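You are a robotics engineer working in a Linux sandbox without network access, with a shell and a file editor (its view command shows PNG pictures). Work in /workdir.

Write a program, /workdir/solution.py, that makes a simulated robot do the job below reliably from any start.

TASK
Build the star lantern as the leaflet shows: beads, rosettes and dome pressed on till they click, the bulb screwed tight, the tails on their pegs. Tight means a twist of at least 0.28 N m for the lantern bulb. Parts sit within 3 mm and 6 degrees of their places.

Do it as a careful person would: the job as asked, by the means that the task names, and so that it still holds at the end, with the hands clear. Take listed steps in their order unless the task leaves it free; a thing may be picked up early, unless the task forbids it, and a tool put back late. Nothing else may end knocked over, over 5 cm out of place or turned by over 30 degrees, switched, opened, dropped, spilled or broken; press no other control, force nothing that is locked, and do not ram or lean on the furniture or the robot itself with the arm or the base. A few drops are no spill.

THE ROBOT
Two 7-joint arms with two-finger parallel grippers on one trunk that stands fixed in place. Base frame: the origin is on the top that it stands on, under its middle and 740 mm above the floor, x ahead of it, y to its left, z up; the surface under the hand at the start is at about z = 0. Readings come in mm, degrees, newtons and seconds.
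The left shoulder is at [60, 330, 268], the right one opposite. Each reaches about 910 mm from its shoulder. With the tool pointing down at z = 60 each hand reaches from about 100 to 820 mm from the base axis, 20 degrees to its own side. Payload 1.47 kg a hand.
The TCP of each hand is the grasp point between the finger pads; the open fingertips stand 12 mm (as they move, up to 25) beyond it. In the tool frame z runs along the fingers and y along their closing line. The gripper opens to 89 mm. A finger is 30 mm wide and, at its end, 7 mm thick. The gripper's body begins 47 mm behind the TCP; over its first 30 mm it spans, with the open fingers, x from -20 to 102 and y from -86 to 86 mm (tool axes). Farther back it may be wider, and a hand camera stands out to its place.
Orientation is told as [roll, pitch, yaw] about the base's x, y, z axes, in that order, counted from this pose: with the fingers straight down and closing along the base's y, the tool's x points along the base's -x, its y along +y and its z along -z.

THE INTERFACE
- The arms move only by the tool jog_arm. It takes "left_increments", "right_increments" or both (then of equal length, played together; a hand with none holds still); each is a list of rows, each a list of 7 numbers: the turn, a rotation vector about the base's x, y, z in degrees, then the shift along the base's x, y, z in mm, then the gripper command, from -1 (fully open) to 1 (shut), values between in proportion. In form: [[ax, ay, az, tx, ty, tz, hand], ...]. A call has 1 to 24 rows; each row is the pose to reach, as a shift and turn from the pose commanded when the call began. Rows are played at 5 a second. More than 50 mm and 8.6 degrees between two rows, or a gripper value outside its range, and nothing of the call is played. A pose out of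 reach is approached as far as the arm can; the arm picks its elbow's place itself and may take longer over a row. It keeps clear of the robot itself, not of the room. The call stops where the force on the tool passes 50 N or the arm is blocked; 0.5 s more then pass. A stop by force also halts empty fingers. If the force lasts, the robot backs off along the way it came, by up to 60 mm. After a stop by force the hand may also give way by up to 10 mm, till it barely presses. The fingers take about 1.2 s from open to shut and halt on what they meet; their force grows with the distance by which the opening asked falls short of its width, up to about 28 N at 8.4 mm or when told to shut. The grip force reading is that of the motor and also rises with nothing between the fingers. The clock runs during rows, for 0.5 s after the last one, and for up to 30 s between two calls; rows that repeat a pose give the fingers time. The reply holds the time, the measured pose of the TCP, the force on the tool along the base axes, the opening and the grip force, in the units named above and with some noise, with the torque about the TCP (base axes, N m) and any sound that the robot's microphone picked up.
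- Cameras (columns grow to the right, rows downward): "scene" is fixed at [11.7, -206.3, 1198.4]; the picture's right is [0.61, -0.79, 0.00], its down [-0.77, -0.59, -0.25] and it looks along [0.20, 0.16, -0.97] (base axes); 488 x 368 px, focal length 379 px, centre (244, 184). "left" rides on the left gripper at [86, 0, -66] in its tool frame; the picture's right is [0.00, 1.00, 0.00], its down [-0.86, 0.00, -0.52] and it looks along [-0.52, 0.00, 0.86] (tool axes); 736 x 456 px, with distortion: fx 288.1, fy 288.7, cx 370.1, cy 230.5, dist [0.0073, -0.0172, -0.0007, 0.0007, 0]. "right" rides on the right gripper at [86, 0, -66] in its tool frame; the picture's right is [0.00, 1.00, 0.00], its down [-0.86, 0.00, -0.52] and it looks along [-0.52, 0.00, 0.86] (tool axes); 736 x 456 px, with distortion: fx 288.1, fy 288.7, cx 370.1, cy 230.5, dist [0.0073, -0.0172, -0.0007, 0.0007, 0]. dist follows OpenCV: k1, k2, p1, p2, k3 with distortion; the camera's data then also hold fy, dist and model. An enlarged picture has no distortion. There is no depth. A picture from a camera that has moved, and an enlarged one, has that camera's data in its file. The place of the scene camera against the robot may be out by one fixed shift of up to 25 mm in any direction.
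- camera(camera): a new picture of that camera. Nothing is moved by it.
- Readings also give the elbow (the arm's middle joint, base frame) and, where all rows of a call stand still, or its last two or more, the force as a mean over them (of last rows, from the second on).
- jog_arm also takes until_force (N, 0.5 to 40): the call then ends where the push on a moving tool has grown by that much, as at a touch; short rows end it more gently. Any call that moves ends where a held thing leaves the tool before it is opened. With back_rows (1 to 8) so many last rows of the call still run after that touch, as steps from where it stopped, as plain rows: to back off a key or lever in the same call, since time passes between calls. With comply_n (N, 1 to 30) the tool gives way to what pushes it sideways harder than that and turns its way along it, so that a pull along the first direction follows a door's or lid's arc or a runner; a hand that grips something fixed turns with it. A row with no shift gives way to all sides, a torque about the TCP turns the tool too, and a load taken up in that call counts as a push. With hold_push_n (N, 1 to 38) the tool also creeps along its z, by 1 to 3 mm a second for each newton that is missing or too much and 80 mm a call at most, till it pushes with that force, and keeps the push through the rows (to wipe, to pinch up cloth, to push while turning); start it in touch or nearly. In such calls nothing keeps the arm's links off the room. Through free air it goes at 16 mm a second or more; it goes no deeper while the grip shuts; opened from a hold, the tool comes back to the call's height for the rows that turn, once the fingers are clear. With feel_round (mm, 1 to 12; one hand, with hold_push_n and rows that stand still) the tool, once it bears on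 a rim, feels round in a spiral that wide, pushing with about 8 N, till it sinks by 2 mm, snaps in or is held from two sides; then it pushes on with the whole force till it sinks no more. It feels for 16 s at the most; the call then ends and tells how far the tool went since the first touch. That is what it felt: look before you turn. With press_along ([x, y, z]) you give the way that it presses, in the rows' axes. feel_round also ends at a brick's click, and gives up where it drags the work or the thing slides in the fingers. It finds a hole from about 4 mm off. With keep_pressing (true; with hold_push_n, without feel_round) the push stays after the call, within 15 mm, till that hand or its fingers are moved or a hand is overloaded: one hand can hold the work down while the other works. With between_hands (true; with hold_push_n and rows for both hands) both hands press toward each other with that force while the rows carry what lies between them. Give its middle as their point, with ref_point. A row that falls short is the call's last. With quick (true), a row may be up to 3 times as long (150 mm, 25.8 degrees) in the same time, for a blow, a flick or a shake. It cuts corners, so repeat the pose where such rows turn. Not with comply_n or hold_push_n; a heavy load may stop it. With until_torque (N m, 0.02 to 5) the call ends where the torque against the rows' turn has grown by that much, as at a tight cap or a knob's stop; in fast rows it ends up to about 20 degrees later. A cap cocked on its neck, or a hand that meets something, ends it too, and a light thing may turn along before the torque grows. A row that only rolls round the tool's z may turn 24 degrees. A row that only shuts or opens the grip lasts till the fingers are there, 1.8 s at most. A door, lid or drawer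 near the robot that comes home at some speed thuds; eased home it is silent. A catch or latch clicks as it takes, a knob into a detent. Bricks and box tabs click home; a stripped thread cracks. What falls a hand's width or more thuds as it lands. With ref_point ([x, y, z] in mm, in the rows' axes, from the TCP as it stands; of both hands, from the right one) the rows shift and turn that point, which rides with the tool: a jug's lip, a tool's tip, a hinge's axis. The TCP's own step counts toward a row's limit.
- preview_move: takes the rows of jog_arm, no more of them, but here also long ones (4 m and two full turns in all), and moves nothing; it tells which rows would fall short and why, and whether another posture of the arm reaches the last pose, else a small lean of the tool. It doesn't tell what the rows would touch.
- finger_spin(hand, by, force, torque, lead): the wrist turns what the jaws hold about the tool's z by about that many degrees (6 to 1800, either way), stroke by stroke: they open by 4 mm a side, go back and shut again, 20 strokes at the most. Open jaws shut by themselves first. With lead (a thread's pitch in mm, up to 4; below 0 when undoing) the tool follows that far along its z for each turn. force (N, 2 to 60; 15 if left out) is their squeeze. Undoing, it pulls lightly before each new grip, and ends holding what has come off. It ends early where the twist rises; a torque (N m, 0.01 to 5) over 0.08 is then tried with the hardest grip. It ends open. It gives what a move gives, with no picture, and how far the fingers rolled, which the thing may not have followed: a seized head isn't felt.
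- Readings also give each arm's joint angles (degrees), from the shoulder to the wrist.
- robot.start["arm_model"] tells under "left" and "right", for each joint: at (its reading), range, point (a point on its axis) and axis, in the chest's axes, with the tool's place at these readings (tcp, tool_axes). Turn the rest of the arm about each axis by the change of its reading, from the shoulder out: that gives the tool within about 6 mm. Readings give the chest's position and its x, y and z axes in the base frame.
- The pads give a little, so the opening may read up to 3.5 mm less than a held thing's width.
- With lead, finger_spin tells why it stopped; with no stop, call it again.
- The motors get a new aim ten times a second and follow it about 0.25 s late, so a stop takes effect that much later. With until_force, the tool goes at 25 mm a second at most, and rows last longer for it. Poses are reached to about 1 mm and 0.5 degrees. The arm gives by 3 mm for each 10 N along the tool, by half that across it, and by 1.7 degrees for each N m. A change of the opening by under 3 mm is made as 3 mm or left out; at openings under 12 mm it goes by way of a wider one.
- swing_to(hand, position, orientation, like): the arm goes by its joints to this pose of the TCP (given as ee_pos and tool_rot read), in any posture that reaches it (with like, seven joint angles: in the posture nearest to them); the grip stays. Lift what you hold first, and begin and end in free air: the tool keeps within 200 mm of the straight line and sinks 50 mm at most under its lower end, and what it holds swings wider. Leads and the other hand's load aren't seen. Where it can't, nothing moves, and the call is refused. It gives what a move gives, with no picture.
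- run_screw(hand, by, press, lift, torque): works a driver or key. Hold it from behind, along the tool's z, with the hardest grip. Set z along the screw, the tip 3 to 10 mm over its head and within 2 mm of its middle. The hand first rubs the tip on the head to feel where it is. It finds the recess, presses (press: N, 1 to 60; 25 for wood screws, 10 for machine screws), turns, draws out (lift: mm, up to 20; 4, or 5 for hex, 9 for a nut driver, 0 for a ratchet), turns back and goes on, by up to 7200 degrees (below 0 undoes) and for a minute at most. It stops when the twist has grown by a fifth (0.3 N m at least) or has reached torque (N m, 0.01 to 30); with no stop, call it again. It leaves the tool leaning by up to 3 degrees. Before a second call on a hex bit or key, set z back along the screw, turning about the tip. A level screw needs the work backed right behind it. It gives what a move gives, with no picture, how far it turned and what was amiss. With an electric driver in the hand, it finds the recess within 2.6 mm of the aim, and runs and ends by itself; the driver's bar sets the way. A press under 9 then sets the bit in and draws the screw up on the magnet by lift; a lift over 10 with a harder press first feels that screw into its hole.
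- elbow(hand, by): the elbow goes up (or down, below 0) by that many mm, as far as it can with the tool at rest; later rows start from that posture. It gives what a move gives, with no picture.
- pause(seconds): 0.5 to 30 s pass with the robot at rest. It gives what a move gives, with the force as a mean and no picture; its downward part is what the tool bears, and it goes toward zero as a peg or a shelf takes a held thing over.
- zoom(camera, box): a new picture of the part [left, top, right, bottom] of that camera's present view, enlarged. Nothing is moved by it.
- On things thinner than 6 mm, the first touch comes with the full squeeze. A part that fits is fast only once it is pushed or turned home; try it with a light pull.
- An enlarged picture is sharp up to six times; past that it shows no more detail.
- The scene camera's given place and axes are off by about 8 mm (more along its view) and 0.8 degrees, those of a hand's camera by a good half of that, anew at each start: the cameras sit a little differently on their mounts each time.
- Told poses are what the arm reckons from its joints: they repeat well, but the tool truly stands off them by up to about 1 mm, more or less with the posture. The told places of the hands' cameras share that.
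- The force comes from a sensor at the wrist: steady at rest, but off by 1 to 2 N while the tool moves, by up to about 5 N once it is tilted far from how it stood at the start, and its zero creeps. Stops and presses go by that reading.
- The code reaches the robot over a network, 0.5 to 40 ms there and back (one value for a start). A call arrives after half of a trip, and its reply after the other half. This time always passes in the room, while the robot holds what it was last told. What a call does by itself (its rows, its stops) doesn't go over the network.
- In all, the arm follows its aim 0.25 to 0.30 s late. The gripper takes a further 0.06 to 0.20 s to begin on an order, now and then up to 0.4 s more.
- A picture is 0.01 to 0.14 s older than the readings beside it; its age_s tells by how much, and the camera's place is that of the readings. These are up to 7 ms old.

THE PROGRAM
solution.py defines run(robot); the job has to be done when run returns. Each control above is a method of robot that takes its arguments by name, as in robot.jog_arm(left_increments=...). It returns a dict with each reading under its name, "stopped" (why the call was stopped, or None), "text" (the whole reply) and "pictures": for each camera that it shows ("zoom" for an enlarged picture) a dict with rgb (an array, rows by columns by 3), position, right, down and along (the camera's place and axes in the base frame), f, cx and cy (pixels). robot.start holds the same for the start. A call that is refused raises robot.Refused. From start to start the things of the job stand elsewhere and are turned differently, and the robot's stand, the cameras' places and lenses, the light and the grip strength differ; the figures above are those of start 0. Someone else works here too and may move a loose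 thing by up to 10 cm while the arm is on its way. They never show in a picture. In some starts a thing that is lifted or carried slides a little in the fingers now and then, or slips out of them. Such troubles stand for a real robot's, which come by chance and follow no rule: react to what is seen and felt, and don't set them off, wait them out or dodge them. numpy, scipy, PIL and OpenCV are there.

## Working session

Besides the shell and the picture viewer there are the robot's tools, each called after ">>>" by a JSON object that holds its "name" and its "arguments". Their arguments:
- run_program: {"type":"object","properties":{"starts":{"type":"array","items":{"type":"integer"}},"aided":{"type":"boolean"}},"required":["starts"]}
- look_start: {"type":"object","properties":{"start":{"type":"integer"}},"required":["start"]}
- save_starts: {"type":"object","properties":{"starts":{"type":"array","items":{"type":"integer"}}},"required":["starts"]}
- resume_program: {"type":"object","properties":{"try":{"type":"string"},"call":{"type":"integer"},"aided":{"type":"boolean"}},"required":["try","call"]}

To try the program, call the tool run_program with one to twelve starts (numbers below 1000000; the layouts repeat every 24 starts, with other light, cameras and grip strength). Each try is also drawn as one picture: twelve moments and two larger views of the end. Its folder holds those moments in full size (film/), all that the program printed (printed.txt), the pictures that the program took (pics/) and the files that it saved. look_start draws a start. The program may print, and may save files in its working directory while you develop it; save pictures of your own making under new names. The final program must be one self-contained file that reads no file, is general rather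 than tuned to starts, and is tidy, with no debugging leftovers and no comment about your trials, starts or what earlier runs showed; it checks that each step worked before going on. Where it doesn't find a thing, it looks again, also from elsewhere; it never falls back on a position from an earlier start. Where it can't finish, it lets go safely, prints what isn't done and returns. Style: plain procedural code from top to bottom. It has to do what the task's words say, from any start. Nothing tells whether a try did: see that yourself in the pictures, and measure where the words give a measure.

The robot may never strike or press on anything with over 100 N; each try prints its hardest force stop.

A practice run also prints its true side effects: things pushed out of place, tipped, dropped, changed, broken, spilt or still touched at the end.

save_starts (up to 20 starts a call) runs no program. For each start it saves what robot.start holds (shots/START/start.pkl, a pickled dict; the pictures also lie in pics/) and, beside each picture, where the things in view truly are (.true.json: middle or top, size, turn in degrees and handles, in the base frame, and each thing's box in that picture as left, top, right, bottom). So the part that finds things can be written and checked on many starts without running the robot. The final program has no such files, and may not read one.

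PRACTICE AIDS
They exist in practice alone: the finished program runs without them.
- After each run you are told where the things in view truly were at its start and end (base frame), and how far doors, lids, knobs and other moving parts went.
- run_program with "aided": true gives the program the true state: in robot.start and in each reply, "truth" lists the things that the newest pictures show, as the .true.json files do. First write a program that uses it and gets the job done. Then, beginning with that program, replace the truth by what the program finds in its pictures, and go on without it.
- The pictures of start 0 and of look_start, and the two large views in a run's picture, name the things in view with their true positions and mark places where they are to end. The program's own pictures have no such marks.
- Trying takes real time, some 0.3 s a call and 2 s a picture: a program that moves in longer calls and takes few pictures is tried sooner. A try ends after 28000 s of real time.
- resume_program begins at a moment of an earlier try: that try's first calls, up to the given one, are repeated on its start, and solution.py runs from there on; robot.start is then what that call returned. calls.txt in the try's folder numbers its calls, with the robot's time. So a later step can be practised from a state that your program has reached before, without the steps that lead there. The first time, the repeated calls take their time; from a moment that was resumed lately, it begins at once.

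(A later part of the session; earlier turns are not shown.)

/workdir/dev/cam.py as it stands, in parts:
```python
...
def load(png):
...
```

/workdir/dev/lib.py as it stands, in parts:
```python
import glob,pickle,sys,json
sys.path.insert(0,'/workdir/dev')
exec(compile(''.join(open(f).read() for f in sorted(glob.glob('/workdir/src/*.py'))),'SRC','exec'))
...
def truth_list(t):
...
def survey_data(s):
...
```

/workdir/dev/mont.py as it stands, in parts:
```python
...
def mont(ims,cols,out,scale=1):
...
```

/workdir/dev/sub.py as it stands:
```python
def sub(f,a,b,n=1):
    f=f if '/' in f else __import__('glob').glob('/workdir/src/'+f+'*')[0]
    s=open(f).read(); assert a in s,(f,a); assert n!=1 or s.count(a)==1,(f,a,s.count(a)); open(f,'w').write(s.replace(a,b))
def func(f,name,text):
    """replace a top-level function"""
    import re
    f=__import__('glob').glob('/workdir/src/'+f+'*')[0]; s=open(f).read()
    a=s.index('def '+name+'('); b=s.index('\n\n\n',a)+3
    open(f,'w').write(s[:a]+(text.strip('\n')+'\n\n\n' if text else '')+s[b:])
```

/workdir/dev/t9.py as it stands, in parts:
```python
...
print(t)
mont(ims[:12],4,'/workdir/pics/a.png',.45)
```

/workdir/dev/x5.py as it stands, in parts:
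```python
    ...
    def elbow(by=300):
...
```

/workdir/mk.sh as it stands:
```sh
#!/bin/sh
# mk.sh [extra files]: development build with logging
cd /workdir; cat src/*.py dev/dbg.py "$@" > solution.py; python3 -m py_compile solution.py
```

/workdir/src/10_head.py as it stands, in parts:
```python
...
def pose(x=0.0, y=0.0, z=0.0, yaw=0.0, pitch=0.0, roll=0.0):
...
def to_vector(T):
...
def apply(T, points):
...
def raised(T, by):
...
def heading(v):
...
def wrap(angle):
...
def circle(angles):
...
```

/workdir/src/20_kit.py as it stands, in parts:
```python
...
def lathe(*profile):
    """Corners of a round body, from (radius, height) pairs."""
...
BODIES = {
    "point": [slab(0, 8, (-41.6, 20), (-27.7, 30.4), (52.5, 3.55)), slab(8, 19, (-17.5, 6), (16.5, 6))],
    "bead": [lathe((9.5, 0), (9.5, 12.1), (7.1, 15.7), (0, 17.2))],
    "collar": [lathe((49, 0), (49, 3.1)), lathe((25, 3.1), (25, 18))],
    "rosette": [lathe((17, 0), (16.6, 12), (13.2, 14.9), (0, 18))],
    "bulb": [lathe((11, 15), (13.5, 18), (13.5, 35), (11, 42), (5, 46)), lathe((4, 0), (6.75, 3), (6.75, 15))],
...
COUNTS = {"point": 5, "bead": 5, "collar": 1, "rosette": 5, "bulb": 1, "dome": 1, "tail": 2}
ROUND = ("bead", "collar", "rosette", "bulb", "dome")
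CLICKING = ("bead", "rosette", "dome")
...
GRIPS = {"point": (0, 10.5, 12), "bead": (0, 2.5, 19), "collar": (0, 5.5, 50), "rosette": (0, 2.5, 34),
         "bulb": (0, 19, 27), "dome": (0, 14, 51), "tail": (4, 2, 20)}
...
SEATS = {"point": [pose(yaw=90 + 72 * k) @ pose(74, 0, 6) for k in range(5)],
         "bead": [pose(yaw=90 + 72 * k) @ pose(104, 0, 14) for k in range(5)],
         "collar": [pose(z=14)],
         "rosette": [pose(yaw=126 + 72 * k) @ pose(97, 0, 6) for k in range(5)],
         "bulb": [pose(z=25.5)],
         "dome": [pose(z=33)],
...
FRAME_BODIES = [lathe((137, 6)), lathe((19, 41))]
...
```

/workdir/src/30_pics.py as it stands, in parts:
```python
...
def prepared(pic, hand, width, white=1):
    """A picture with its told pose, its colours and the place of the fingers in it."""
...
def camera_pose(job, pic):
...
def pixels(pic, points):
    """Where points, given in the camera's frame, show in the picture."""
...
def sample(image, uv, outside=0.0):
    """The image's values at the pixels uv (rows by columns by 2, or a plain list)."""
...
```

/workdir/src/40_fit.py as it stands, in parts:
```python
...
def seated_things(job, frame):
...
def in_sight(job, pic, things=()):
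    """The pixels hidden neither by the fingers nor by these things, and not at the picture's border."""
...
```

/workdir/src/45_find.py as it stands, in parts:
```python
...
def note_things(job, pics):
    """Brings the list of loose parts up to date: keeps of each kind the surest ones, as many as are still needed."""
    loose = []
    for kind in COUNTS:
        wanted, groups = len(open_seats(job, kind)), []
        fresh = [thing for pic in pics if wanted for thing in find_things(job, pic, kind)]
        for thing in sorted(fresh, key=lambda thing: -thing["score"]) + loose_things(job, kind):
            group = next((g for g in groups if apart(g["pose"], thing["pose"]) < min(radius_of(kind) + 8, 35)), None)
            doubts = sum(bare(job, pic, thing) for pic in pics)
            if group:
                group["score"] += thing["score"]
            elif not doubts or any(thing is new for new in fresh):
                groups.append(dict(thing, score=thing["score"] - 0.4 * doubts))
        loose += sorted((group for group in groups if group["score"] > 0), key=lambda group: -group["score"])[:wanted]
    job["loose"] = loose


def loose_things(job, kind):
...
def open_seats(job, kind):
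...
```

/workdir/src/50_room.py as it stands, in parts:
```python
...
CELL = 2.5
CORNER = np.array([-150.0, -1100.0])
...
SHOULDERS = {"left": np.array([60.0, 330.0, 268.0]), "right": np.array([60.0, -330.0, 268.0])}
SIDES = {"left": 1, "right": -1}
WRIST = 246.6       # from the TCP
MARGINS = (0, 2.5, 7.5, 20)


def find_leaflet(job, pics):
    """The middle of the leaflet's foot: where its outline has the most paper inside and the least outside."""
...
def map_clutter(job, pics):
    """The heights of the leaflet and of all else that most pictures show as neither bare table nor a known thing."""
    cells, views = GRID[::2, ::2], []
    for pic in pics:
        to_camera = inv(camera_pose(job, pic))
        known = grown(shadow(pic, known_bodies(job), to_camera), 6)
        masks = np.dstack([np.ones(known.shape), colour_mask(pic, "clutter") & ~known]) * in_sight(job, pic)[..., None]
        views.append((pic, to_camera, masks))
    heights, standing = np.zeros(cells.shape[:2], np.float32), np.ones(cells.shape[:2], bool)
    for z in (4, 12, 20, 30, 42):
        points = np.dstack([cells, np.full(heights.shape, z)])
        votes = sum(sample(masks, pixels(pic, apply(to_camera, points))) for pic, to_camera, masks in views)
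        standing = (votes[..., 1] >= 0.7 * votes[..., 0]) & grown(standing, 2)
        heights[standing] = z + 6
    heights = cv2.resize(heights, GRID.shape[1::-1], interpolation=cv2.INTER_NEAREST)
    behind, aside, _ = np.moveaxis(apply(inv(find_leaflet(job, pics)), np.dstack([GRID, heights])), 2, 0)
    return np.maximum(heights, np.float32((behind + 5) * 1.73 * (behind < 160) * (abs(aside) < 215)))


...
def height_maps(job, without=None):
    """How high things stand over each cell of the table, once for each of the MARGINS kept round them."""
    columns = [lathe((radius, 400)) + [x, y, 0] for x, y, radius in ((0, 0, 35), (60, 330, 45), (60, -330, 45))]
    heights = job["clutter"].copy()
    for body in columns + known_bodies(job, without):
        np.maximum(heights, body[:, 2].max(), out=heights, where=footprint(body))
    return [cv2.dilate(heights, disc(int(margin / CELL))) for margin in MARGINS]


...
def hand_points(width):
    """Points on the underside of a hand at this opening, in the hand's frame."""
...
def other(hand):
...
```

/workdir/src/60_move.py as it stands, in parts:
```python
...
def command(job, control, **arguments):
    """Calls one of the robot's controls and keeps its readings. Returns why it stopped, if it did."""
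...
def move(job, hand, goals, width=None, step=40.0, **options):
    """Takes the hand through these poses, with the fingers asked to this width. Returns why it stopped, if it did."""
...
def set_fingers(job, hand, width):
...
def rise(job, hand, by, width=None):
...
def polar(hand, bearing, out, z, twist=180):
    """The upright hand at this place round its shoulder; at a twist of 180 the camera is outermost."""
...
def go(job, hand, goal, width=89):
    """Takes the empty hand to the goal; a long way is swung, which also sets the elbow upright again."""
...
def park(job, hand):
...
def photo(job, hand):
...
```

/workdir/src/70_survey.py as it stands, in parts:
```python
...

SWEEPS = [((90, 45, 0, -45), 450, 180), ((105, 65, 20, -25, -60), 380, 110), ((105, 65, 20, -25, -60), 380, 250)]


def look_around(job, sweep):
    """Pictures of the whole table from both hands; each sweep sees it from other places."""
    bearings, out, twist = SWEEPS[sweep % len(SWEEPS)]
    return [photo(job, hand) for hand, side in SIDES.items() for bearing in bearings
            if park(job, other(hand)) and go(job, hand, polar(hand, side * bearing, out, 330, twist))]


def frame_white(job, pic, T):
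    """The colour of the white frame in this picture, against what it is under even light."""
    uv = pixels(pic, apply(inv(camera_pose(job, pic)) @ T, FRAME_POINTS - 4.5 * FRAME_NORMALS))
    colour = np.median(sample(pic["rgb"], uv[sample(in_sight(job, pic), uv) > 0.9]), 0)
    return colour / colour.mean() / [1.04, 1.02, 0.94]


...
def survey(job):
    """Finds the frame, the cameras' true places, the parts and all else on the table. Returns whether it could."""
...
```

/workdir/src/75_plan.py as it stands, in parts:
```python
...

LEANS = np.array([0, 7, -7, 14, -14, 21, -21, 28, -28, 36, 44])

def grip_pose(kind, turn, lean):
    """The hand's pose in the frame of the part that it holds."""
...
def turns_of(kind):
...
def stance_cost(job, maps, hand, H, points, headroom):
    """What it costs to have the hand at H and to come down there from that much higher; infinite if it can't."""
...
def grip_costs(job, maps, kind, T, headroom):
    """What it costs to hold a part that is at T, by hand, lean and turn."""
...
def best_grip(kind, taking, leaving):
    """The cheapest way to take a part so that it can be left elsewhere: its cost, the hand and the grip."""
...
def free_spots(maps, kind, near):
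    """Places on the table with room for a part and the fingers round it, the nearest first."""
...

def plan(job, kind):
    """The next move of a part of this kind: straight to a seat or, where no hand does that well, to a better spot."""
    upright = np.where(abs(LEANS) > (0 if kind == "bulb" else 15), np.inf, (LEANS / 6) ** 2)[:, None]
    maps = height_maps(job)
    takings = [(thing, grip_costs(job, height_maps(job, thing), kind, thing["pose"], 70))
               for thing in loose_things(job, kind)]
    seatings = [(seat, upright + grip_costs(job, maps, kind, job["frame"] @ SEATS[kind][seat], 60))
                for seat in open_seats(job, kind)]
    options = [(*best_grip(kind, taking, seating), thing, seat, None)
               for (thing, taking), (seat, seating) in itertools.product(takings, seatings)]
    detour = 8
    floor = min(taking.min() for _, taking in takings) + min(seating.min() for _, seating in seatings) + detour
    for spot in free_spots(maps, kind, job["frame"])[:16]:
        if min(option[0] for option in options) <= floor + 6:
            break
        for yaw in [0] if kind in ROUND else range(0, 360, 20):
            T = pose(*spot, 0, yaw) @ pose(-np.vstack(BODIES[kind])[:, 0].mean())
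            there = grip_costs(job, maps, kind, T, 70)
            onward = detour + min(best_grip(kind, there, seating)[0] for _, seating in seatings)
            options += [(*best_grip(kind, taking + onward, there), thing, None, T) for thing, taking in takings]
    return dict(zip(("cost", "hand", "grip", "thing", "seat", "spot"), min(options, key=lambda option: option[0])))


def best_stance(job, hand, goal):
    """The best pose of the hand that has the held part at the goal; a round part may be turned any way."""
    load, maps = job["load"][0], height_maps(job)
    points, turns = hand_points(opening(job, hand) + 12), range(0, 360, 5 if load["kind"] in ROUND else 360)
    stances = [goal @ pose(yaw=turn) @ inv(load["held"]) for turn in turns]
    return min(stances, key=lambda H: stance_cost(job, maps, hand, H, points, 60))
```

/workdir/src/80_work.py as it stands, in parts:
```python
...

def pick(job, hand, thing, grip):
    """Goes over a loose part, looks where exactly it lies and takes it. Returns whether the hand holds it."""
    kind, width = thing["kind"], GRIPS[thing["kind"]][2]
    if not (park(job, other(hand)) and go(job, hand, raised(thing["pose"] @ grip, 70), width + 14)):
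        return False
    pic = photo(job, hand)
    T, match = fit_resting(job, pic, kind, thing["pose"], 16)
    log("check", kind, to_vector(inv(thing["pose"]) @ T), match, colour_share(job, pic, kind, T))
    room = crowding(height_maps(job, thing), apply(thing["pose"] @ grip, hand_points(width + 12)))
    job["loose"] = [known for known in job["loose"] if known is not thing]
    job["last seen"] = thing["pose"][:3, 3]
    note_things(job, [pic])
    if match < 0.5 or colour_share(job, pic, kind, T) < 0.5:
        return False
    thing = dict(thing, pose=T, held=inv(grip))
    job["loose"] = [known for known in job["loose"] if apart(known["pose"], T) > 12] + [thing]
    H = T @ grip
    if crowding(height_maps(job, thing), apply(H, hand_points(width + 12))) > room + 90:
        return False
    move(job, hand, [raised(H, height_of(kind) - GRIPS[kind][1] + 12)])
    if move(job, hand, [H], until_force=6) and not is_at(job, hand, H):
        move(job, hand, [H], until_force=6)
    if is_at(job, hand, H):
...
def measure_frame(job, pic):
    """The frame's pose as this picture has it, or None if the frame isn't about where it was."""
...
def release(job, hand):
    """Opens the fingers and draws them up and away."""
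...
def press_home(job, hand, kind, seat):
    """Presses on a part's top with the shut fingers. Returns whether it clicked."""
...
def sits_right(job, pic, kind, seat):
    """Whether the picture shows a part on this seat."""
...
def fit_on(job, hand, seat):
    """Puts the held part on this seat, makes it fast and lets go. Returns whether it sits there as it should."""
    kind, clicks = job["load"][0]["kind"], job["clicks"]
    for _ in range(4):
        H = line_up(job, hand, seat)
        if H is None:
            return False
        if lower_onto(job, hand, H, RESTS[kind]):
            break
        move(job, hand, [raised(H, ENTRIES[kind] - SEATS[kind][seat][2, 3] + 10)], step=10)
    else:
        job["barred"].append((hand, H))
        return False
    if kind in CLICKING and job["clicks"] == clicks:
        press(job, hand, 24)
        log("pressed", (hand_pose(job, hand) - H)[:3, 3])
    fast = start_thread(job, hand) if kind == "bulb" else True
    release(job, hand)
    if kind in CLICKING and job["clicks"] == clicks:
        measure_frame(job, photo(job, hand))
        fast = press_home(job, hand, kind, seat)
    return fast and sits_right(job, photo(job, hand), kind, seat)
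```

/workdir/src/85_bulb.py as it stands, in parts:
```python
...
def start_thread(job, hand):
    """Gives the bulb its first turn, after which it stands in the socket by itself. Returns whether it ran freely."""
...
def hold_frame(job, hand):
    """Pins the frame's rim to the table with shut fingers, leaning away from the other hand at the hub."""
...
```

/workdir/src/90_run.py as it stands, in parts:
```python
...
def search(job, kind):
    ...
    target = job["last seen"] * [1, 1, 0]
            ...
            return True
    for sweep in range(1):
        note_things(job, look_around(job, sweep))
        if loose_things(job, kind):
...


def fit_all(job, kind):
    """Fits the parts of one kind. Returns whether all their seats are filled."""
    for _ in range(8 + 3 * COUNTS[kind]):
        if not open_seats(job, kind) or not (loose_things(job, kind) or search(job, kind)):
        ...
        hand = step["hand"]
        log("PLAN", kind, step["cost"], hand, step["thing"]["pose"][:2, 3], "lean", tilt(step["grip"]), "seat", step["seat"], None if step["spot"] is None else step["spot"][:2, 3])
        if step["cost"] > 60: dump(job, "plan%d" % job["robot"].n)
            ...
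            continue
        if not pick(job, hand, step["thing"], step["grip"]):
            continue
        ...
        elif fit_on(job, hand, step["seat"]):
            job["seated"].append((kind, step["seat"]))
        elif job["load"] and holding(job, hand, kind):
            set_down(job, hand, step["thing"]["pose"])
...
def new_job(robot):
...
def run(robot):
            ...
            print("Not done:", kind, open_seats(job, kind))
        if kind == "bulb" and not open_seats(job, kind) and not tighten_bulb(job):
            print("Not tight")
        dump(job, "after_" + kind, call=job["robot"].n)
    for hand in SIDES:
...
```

View /workdir/runs/019_start0/film.png

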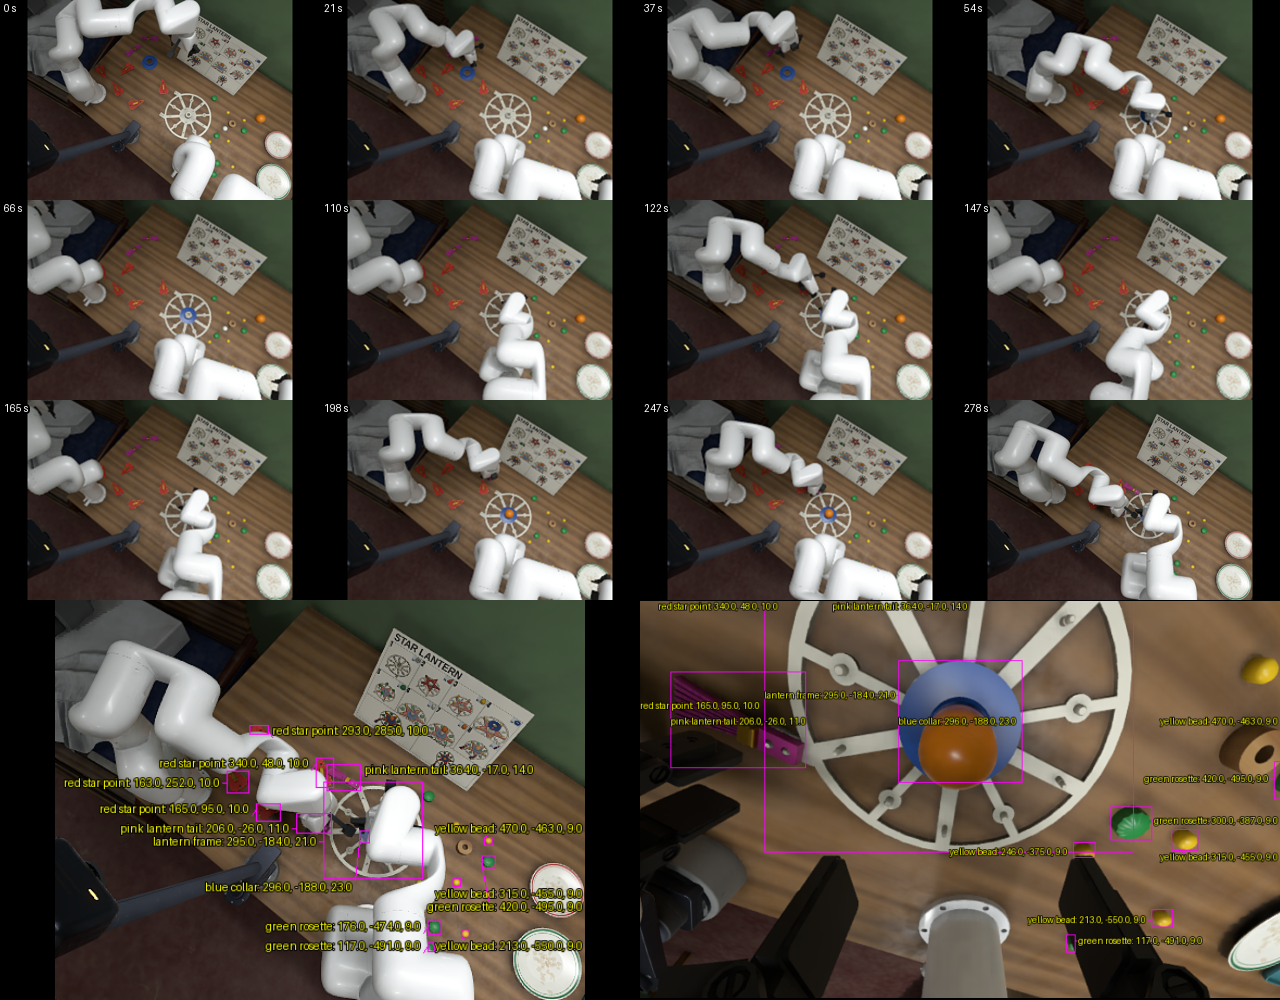

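```bash
cd /workdir && cat >> dev/lib.py <<'EOF'
def truths(run):
    f=open(run+'/truths.pkl','rb'); out=[]
    try:
        while 1: out.append(pickle.load(f))
    except EOFError: return out
def load_job(f):
    job=pickle.load(open(f,'rb')); return job,[prepared(p,p['hand'],p['width'],job['white'][p['hand']]) for p in job.pop('pics',[])]
EOF
cat > dev/t12.py <<'EOF'
from lib import *
names={}
for r in ('018_start0','019_start0'):
  for n,T in truths('/workdir/runs/'+r):
    for t in T: names[t['name']]=t
    if r[2]=='9': print(n,[(t['name'][:12],t['centre'],t['tilt']) for t in T if ('point' in t['name'] and t['centre'][0]>320) or 'bulb' in t['name'] or 'dome' in t['name']])
for s in range(24,48):
    for t in pickle.load(open(glob.glob(f'/workdir/runs/00[78]_start{s}')[0]+'/truth.pkl','rb')): names[t['name']]=t
for k,v in names.items(): print(v)
EOF
python3 dev/t12.py
```

```text
5 [('red star poi', [346.0, 34.0, 10.0], 0)]
10 [('red star poi', [346.0, 34.0, 10.0], 0)]
17 [('red star poi', [346.0, 34.0, 10.0], 0)]
23 [('red star poi', [346.0, 34.0, 10.0], 0)]
28 [('red star poi', [346.0, 34.0, 10.0], 0)]
35 [('red star poi', [346.0, 34.0, 10.0], 0)]
40 [('red star poi', [346.0, 34.0, 10.0], 0)]
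47 [('red star poi', [346.0, 34.0, 10.0], 0)]
52 [('red star poi', [346.0, 34.0, 10.0], 0)]
58 [('red star poi', [346.0, 34.0, 10.0], 0)]
66 [('red star poi', [343.0, 43.0, 10.0], 0)]
69 [('red star poi', [343.0, 43.0, 10.0], 0)]
77 [('red star poi', [340.0, 48.0, 10.0], 0)]
81 [('red star poi', [340.0, 48.0, 10.0], 0)]
86 [('red star poi', [340.0, 48.0, 10.0], 0)]
92 [('red star poi', [340.0, 48.0, 10.0], 0)]
95 [('red star poi', [340.0, 48.0, 10.0], 0)]
{'name': 'lantern frame', 'centre': [264.0, -133.0, 21.0], 'size': [274.0, 279.0, 41.0], 'yaw': 176.0, 'tilt': 0, 'foot_top_z': [0.0, 41.0]}
{'name': 'red star point', 'centre': [508.0, 60.0, 10.0], 'size': [95.0, 61.0, 19.0], 'yaw': -11.0, 'tilt': 0, 'foot_top_z': [0.0, 19.0]}
{'name': 'blue collar', 'centre': [526.0, 184.0, 9.0], 'size': [98.0, 98.0, 18.0], 'yaw': -24.0, 'tilt': 0, 'foot_top_z': [0.0, 18.0]}
{'name': 'pink lantern tail', 'centre': [495.0, 378.0, 7.0], 'size': [106.0, 36.0, 14.0], 'yaw': -172.0, 'tilt': 0, 'foot_top_z': [0.0, 14.0]}
{'name': 'yellow bead', 'centre': [221.0, -421.0, 9.0], 'size': [19.0, 19.0, 17.0], 'yaw': 45.0, 'tilt': 0, 'foot_top_z': [0.0, 17.0]}
{'name': 'green rosette', 'centre': [402.0, -535.0, 9.0], 'size': [34.0, 34.0, 18.0], 'yaw': 129.0, 'tilt': 0, 'foot_top_z': [0.0, 18.0]}
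```

```bash
cd /workdir && cat > dev/t13.py <<'EOF'
from lib import *
ims=[]
job={'fix':dict.fromkeys(SIDES,np.eye(4))}
for s in range(24,48):
    pics,tr=survey_data(s); F=[t for t in tr if t['kind']=='frame'][0]['pose']
    x,y=np.meshgrid(np.arange(-150,150),np.arange(-100,-270,-1)); P=apply(F,np.stack([x,y,0*x+5],-1))
    best=max(pics,key=lambda p: sample(in_sight(job,p),pixels(p,apply(inv(p['told']),P[::5,::5]))).mean()-norm(p['told'][:2,3]-P.mean((0,1))[:2])/1000)
    im=np.uint8(255*(sample(best['rgb'],pixels(best,apply(inv(best['told']),P)))[...,::-1]/255)**.7).copy()
    for S in SEATS['tail']:
        for b in BODIES['tail']:
            q=apply(S,b); cv2.polylines(im,[cv2.convexHull(np.int32(np.c_[q[:,0]+150,-100-q[:,1]]))],True,(0,255,0))
    cv2.putText(im,str(s-24),(130,160),0,.7,(255,255,255),2); ims.append(im)
mont(ims,4,'/workdir/pics/a.png')
EOF
python3 dev/t13.py
```

```text
(no output)
```

View /workdir/pics/a.png

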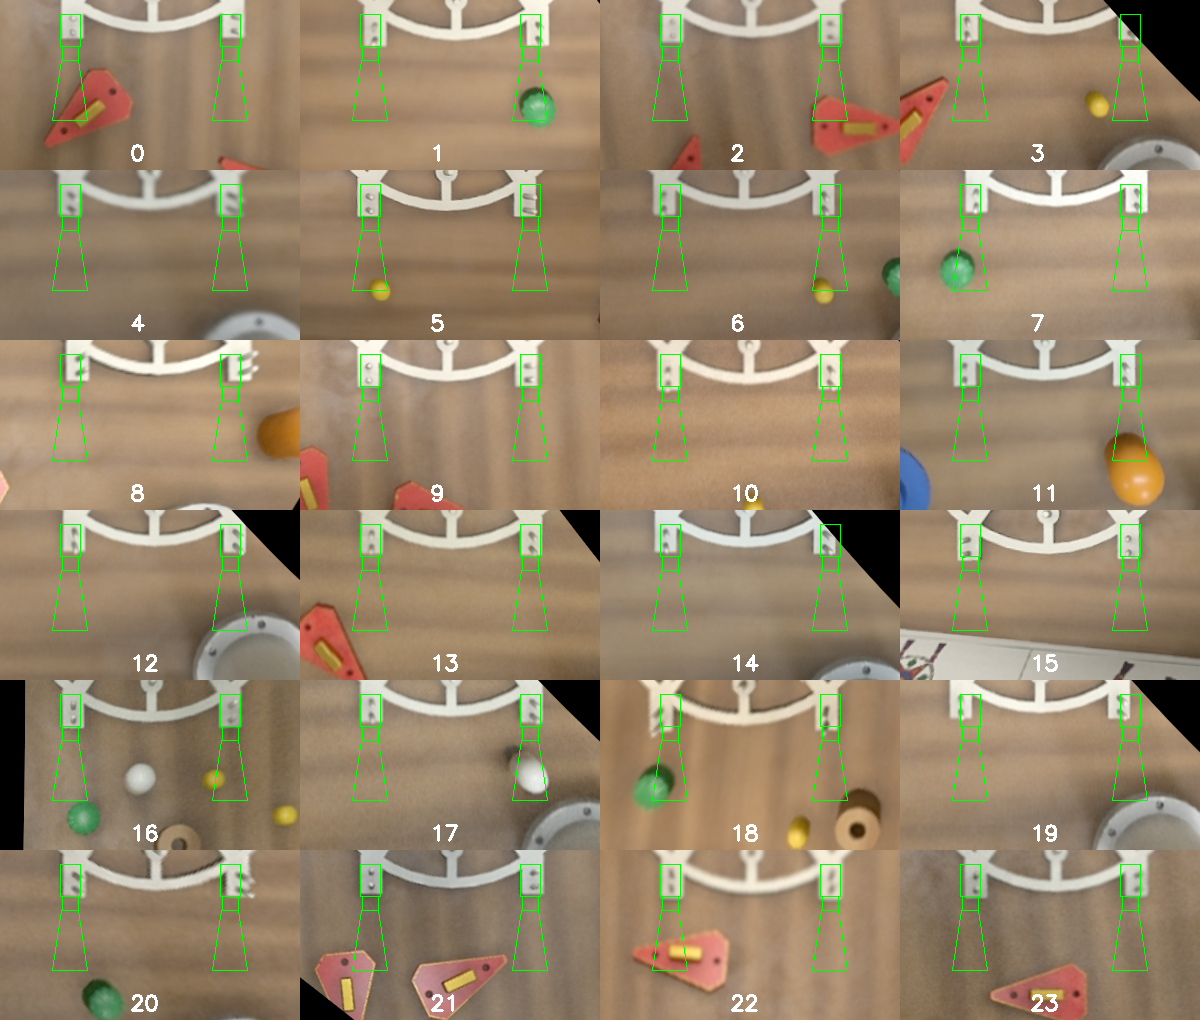

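```bash
cd /workdir && cat >> dev/lib.py <<'EOF'
def draw_map(job,centre,half=300,hands=(),scale=2):
    h=height_maps(job)[0]
    im=cv2.applyColorMap(np.uint8(255*np.sqrt((h/350).clip(0,1))),cv2.COLORMAP_JET); im[h==0]=0
    im=cv2.resize(im,None,fx=scale,fy=scale,interpolation=cv2.INTER_NEAREST)
    for P in hands:
        for p in P:
            if p[2]<120: cv2.circle(im,tuple(np.int32((p[1::-1]-CORNER[::-1])/CELL*scale+scale/2)),1,(255,255,255),-1)
    im=np.pad(im,((400,400),(400,400),(0,0))); i,j=np.int32((np.array(centre[:2])-CORNER)/CELL*scale)+400; n=int(half/CELL*scale)
    return im[i-n:i+n,j-n:j+n][::-1,::-1].copy()
def rectified(job,pic,centre,half=300,n=480,z=5):
    x,y=np.meshgrid(np.linspace(half,-half,n),np.linspace(half,-half,n),indexing='ij'); P=np.stack([x+centre[0],y+centre[1],0*x+z],-1)
    return np.uint8(255*(sample(pic['rgb'],pixels(pic,apply(inv(camera_pose(job,pic)),P)))[...,::-1]/255)**.7).copy()
EOF
cat > dev/t14.py <<'EOF'
from lib import *
ims=[]
for s,kinds in ((19,('rosette','tail')),(22,('point','tail')),(8,('tail',))):
    job,pics=load_job(f'/workdir/runs/013_start{s}/survey.pkl'); job.update(loose=[],load=[],seated=[],barred=[])
    note_things(job,pics); job['clutter']=map_clutter(job,pics); L=job['loose']
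    print(s,'frame',to_vector(job['frame']))
    for kind in kinds:
        order=list(COUNTS); job['loose']=[t for t in L if order.index(t['kind'])>=order.index(kind)]
        for t in loose_things(job,kind):
            c=grip_costs(job,height_maps(job,t),kind,t['pose'],70)
            if c.min()>50: print(' ',kind,to_vector(t['pose']),t['score'],c.min(),[norm(t['pose'][:2,3]-S[:2]) for S in SHOULDERS.values()],c.min(2)); last=t
        print('  seats',kind,[grip_costs(job,height_maps(job),kind,job['frame']@S,60)[:,:5].min() for S in SEATS[kind]])
    c=last['pose'][:3,3]; ims+=[draw_map(job,c,250),rectified(job,min(pics,key=lambda p:norm(p['told'][:2,3]-c[:2])),c,250,400)]
mont(ims[::2]+ims[1::2],3,'/workdir/pics/a.png')
EOF
python3 dev/t14.py
```

```text
19 frame [ 342.31 -210.54   -0.14    0.      0.    -89.79]
  rosette [  64.87 -410.56    0.      0.      0.     -0.  ] 1.3143893212867388 1892.3150670096397 [np.float64(740.5752507962966), np.float64(80.70622976675777)] [[    inf     inf     inf     inf     inf     inf     inf     inf     inf     inf     inf]
 [    inf     inf     inf     inf     inf     inf     inf     inf     inf 1993.11 1892.32]]
  seats rosette [np.float64(2.0335489110617235), np.float64(2.081342035571319), np.float64(2.764776319497513), np.float64(2.3103029031106277), np.float64(2.0253245081978886)]
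  seats tail [np.float64(3.0603559855649682), np.float64(5.836176860628632)]
22 frame [ 381.09  439.85    0.03   -0.     -0.   -175.37]
  point [ 317.02  999.97   -0.     -0.     -0.   -154.08] 0.2832556017313031 369.76647162150755 [np.float64(717.5732814803276), np.float64(1354.5721661260213)] [[   inf 369.77 370.22 371.61 372.04 375.35 375.88 380.21 380.74 386.92 394.79]
 [   inf    inf    inf    inf    inf    inf    inf    inf    inf    inf    inf]]
  seats point [np.float64(2.6553596026162922), np.float64(2.268558605063992), np.float64(2.317131216346581), np.float64(2.59758249305169), np.float64(2.3211008510493327)]
  tail [604.89 891.21   0.     0.    -0.   -22.07] 0.44176450604627177 inf [np.float64(782.2147690713277), np.float64(1337.2584860712705)] [[inf inf inf inf inf inf inf inf inf inf inf]
 [inf inf inf inf inf inf inf inf inf inf inf]]
  seats tail [np.float64(2.846205630355445), np.float64(2.8064861358500015)]
8 frame [385.77 380.87  -0.01   0.     0.   -87.93]
  tail [ 315.56  958.72    0.     -0.      0.   -141.3 ] 1.278619005110067 338.071835730419 [np.float64(678.673327456472), np.float64(1313.8129790313303)] [[417.3  400.02 401.12 384.3  385.38 370.2  371.21 357.9  358.84 346.58 338.07]
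 [   inf    inf    inf    inf    inf    inf    inf    inf    inf    inf    inf]]
  seats tail [np.float64(3.33755304411845), np.float64(3.659545687111383)]
```

View /workdir/pics/a.png

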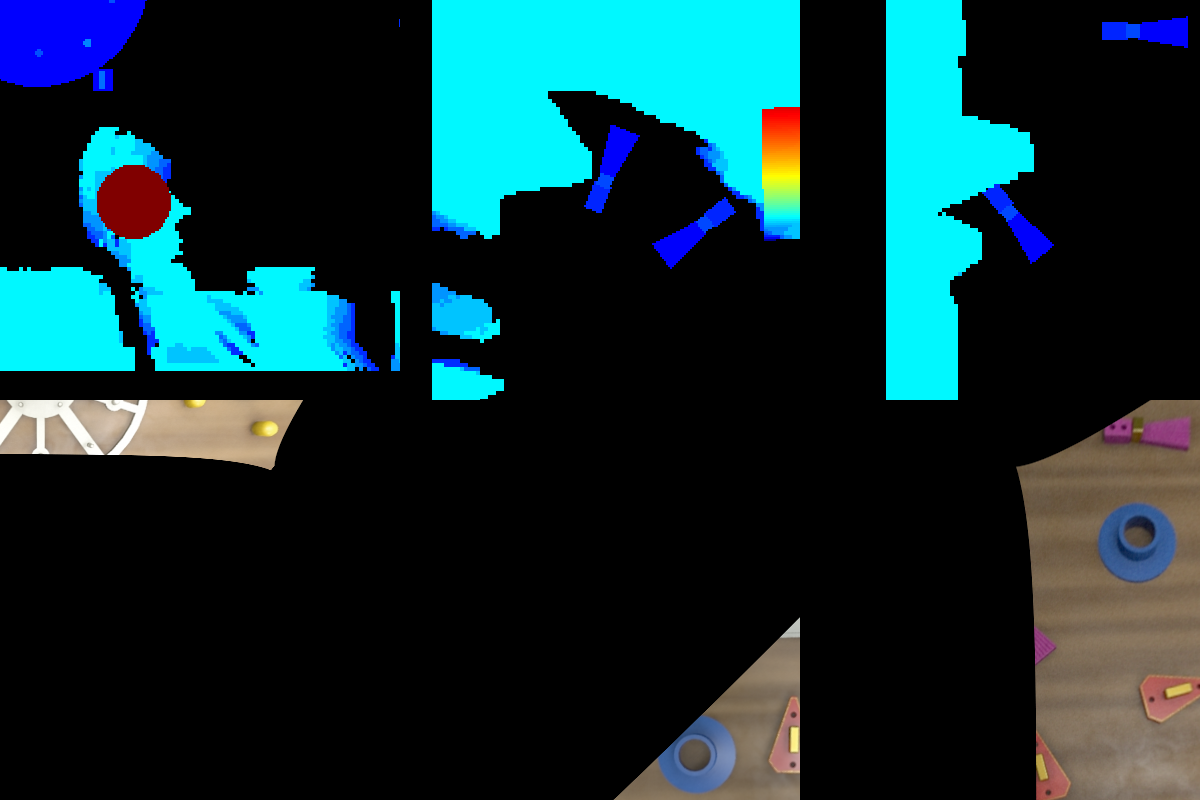

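```bash
cd /workdir && python3 - <<'EOF'
import sys; sys.path.insert(0,'/workdir/dev')
from sub import *
sub('75','28, -28, 36, 44])','28, -28, 35, -35, 44])')
EOF
cat > dev/t15.py <<'EOF'
from lib import *
for s in range(24,48):
    tr=truth_list(pickle.load(open(glob.glob(f'/workdir/runs/00[78]_start{s}')[0]+'/truth.pkl','rb')))
    job=new_job(type('R',(),{'start':None})); job['frame']=[t for t in tr if t['kind']=='frame'][0]['pose']; L=[t for t in tr if t['kind']!='frame']
    line=''
    for t in L:
        order=list(COUNTS); job['loose']=[u for u in L if order.index(u['kind'])>order.index(t['kind'])]
        d=min(norm(t['pose'][:2,3]-S[:2]) for S in SHOULDERS.values())
        if 230<d<650: continue
        c=grip_costs(job,height_maps(job),t['kind'],t['pose'],70)
        S=min(SHOULDERS.values(),key=lambda S:norm(t['pose'][:2,3]-S[:2]))
        if c.min()>12: line+=' | %s d%.0f rel%.0f c%.0f lean%d'%(t['kind'],d,wrap(heading(t['pose'][:,0])-heading(t['pose'][:3,3]-S)),c.min(),LEANS[np.unravel_index(c.argmin(),c.shape)[1]])
    print(s-24,len(L),to_vector(job['frame'])[[0,1,5]].round(),line)
EOF
python3 dev/t15.py
```

```text
0 15 [ 292. -188. -176.] 
1 16 [ 379. -106.  -88.] 
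2 16 [ 284. -194.  173.] 
3 15 [ 362. -225.  -90.] 
4 15 [ 362. -225.  -90.] 
5 17 [267. 244.  93.] 
6 15 [ 362. -125.  -90.] 
7 16 [ 362. -125.  -90.] 
8 15 [384. 381. -88.] 
9 15 [ 283. -222. -180.]  | point d135 rel99 c39 lean-35
10 18 [ 362. -125.  -90.] 
11 16 [ 360. -124.  -92.] 
12 16 [ 326. -226.  -90.] 
13 15 [ 380. -136.  -86.] 
14 16 [ 367. -205.  -89.]  | point d152 rel-162 c25 lean28
15 15 [ 301. -142.   95.] 
16 16 [ 381. -156.    1.]  | point d141 rel89 c40 lean-35
17 15 [ 346. -206.  -92.] 
18 15 [ 269. -111.    8.] 
19 15 [ 340. -211.  -90.] 
20 16 [ 376. -234.  -87.] 
21 15 [ 310. -120.  178.] 
22 16 [ 381.  441. -175.]  | point d715 rel-80 cinf lean0 | tail d781 rel-69 cinf lean0
23 17 [ 264. -135.  176.]  | point d134 rel80 c38 lean-35
```

```bash
cd /workdir && python3 - <<'EOF'
import sys; sys.path.insert(0,'/workdir/dev')
from sub import *
sub('70','SWEEPS = [((90, 45, 0, -45), 450, 180), ((105, 65, 20, -25, -60), 380, 110), ((105, 65, 20, -25, -60), 380, 250)]',
'''# The bearings of each sweep, counted outward, and the hand's distances, twists and pitches at each bearing.
SWEEPS = [((90, 45, 0, -45), [(340, 180, 0), (570, 180, 32)]),
          ((110, 68, 22, -22, -60), [(400, 105, 0), (400, 255, 0)])]''')
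func('70','look_around','''
def look_around(job, sweep):
    """Pictures of the whole table from both hands; each sweep sees it from other places."""
    bearings, views = SWEEPS[sweep % len(SWEEPS)]
    pics = []
    for (hand, side), bearing in itertools.product(SIDES.items(), bearings):
        for out, twist, pitch in views:
            H = polar(hand, side * bearing, out, 330, twist) @ pose(pitch=pitch)
            if park(job, other(hand)) and go(job, hand, H):
                pics.append(photo(job, hand))
        views = views[::-1]
    return pics
''')
sub('50','''MARGINS = (0, 2.5, 7.5, 20)
''','''MARGINS = (0, 2.5, 7.5, 20)
ROBOT_BODIES = [lathe((35, 0), (35, 400))] + [lathe((radius, 0), (radius, top)) + shoulder * [1, 1, 0]
                                              for radius, top in ((64, 14), (48, 400)) for shoulder in SHOULDERS.values()]
''')
func('50','known_bodies','''
def bodies_of(things):
    return [apply(thing["pose"], body) for thing in things for body in BODIES[thing["kind"]]]


def known_bodies(job, without=None):
    """The robot's feet, the lantern and the loose parts; one of these parts, or "lantern", may be left out."""
    bodies = ROBOT_BODIES + bodies_of(thing for thing in job["loose"] if thing is not without)
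    if without != "lantern":
        bodies += [apply(job["frame"], body) for body in FRAME_BODIES] + bodies_of(seated_things(job, job["frame"]))
    return bodies
''')
sub('50','''    columns = [lathe((radius, 400)) + [x, y, 0] for x, y, radius in ((0, 0, 35), (60, 330, 45), (60, -330, 45))]
''','')
sub('50','columns + known','known')
# rolled grips
sub('75','''LEANS = np.array([0, 7, -7, 14, -14, 21, -21, 28, -28, 35, -35, 44])
''','''LEANS = np.array([0, 7, -7, 14, -14, 21, -21, 28, -28, 35, -35, 44])      # about the fingers' closing line
ROLLS = (0, 12, -12)        # about a long part's axis; once lifted, the part lies straight between the pads again
''')
func('75','grip_costs','''
def rolled(kind, roll):
    """What a roll of the hand about a part's long axis does to a grip."""
    _, height, width = GRIPS[kind]
    return pose(z=height + abs(np.radians(roll)) * (width / 2 + 6), roll=roll) @ pose(z=-height)


def grip_costs(job, maps, kind, T, headroom):
    """What it costs to hold a part that is at T, by hand, lean and turn."""
    points = hand_points(GRIPS[kind][2] + 12)
    grips = [[T @ grip_pose(kind, turn, lean) for turn in turns_of(kind)] for lean in LEANS]
    return np.array([[[stance_cost(job, maps, hand, H, points, headroom) for H in row] for row in grips]
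                     for hand in SIDES])
''')
func('75','plan','''
def plan(job, kind):
    """The next move of a part of this kind: straight to a seat or, where no hand does that well, to a better spot."""
    takings = []
    for thing in loose_things(job, kind):
        maps = height_maps(job, thing)
        takings += [(grip_costs(job, maps, kind, thing["pose"] @ rolled(kind, roll), 70) + 4 * abs(roll), thing, roll)
                    for roll in ([0] if kind in ROUND else ROLLS)]
    maps = height_maps(job)
    upright = np.where(abs(LEANS) > (0 if kind == "bulb" else 15), np.inf, (LEANS / 6) ** 2)[:, None]
    seatings = {seat: upright + grip_costs(job, maps, kind, job["frame"] @ SEATS[kind][seat], 60)
                for seat in open_seats(job, kind)}
    options = [(*best_grip(kind, taking, seating), thing, roll, seat, None)
               for taking, thing, roll in takings for seat, seating in seatings.items()]
    detour = 8
    floor = min(taking[0].min() for taking in takings) + min(map(np.min, seatings.values())) + detour
    for spot in free_spots(maps, kind, job["frame"])[:16]:
        if min(option[0] for option in options) <= floor + 6:
            break
        for yaw in [0] if kind in ROUND else range(0, 360, 20):
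            T = pose(*spot, 0, yaw) @ pose(-np.vstack(BODIES[kind])[:, 0].mean())
            there = grip_costs(job, maps, kind, T, 70)
            onward = detour + min(best_grip(kind, there, seating)[0] for seating in seatings.values())
            options += [(*best_grip(kind, taking + onward, there), thing, roll, None, T)
                        for taking, thing, roll in takings]
    best = min(options, key=lambda option: option[0])
    return dict(zip(("cost", "hand", "grip", "thing", "roll", "seat", "spot"), best))
''')
sub('80','''def pick(job, hand, thing, grip):''','''def pick(job, hand, thing, grip, roll):''')
sub('80','''    kind, width = thing["kind"], GRIPS[thing["kind"]][2]
''','''    kind, width = thing["kind"], GRIPS[thing["kind"]][2]
    held, grip = inv(grip) @ pose(z=-rolled(kind, roll)[2, 3]), rolled(kind, roll) @ grip
''')
sub('80','held=inv(grip))','held=held)')
sub('90','step["thing"], step["grip"])','step["thing"], step["grip"], step["roll"])')
sub('90','"seat", step["seat"], None','step["roll"], "seat", step["seat"], None')
sub('80','''    fast = start_thread(job, hand) if kind == "bulb" else True
    release(job, hand)
    if kind in CLICKING and job["clicks"] == clicks:
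        measure_frame(job, photo(job, hand))
        fast = press_home(job, hand, kind, seat)
    return fast and sits_right(job, photo(job, hand), kind, seat)
''','''    fast = start_thread(job, hand) if kind == "bulb" else True
    release(job, hand)
    job["seated"].append((kind, seat))
    if kind == "bulb":
        measure_frame(job, photo(job, hand))
        fast = tighten_bulb(job, hand)
    elif kind in CLICKING and job["clicks"] == clicks:
        measure_frame(job, photo(job, hand))
        fast = press_home(job, hand, kind, seat)
    right = sits_right(job, photo(job, hand), kind, seat)
    if not (fast and right): print("DOUBT", kind, seat, fast, right, job["robot"].n)
    return True
''')
sub('90','''            job["seated"].append((kind, step["seat"]))
''','''            continue
''')
sub('90','''        if kind == "bulb" and not open_seats(job, kind) and not tighten_bulb(job):
            print("Not tight")
''','')
sub('90','range(8 + 3 * COUNTS[kind])','range(3 + 2 * COUNTS[kind])')
func('85','tighten_bulb','''
def tighten_bulb(job, hand):
    """Screws the bulb tight with this hand while the other holds the frame. Returns whether it is tight."""
    maps, points = height_maps(job), hand_points(40)
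    H = min((job["frame"] @ SEATS["bulb"][0] @ pose(z=4) @ grip_pose("bulb", turn, 0) for turn in turns_of("bulb")),
            key=lambda H: stance_cost(job, maps, hand, raised(H, 40), points, 20))
    tight = False
    if go(job, hand, raised(H, 50), 42) and hold_frame(job, other(hand)):
        frame = measure_frame(job, photo(job, hand))
        H[:2, 3] = job["frame"][:2, 3]
        if frame is not None and not move(job, hand, [raised(H, 35), H], until_force=8):
            command(job, "finger_spin", hand=hand, by=900, force=28, torque=0.36, lead=3)
            tight = "rose to the torque" in job["read"]["text"]
        set_fingers(job, hand, 42)
        rise(job, hand, 50)
    rise(job, other(hand), 30)
    park(job, other(hand))
    return tight
''')
sub('45','if group["score"] > 0)','if group["score"] > 0.25)')
EOF
./mk.sh
```

```text
(no output)
```

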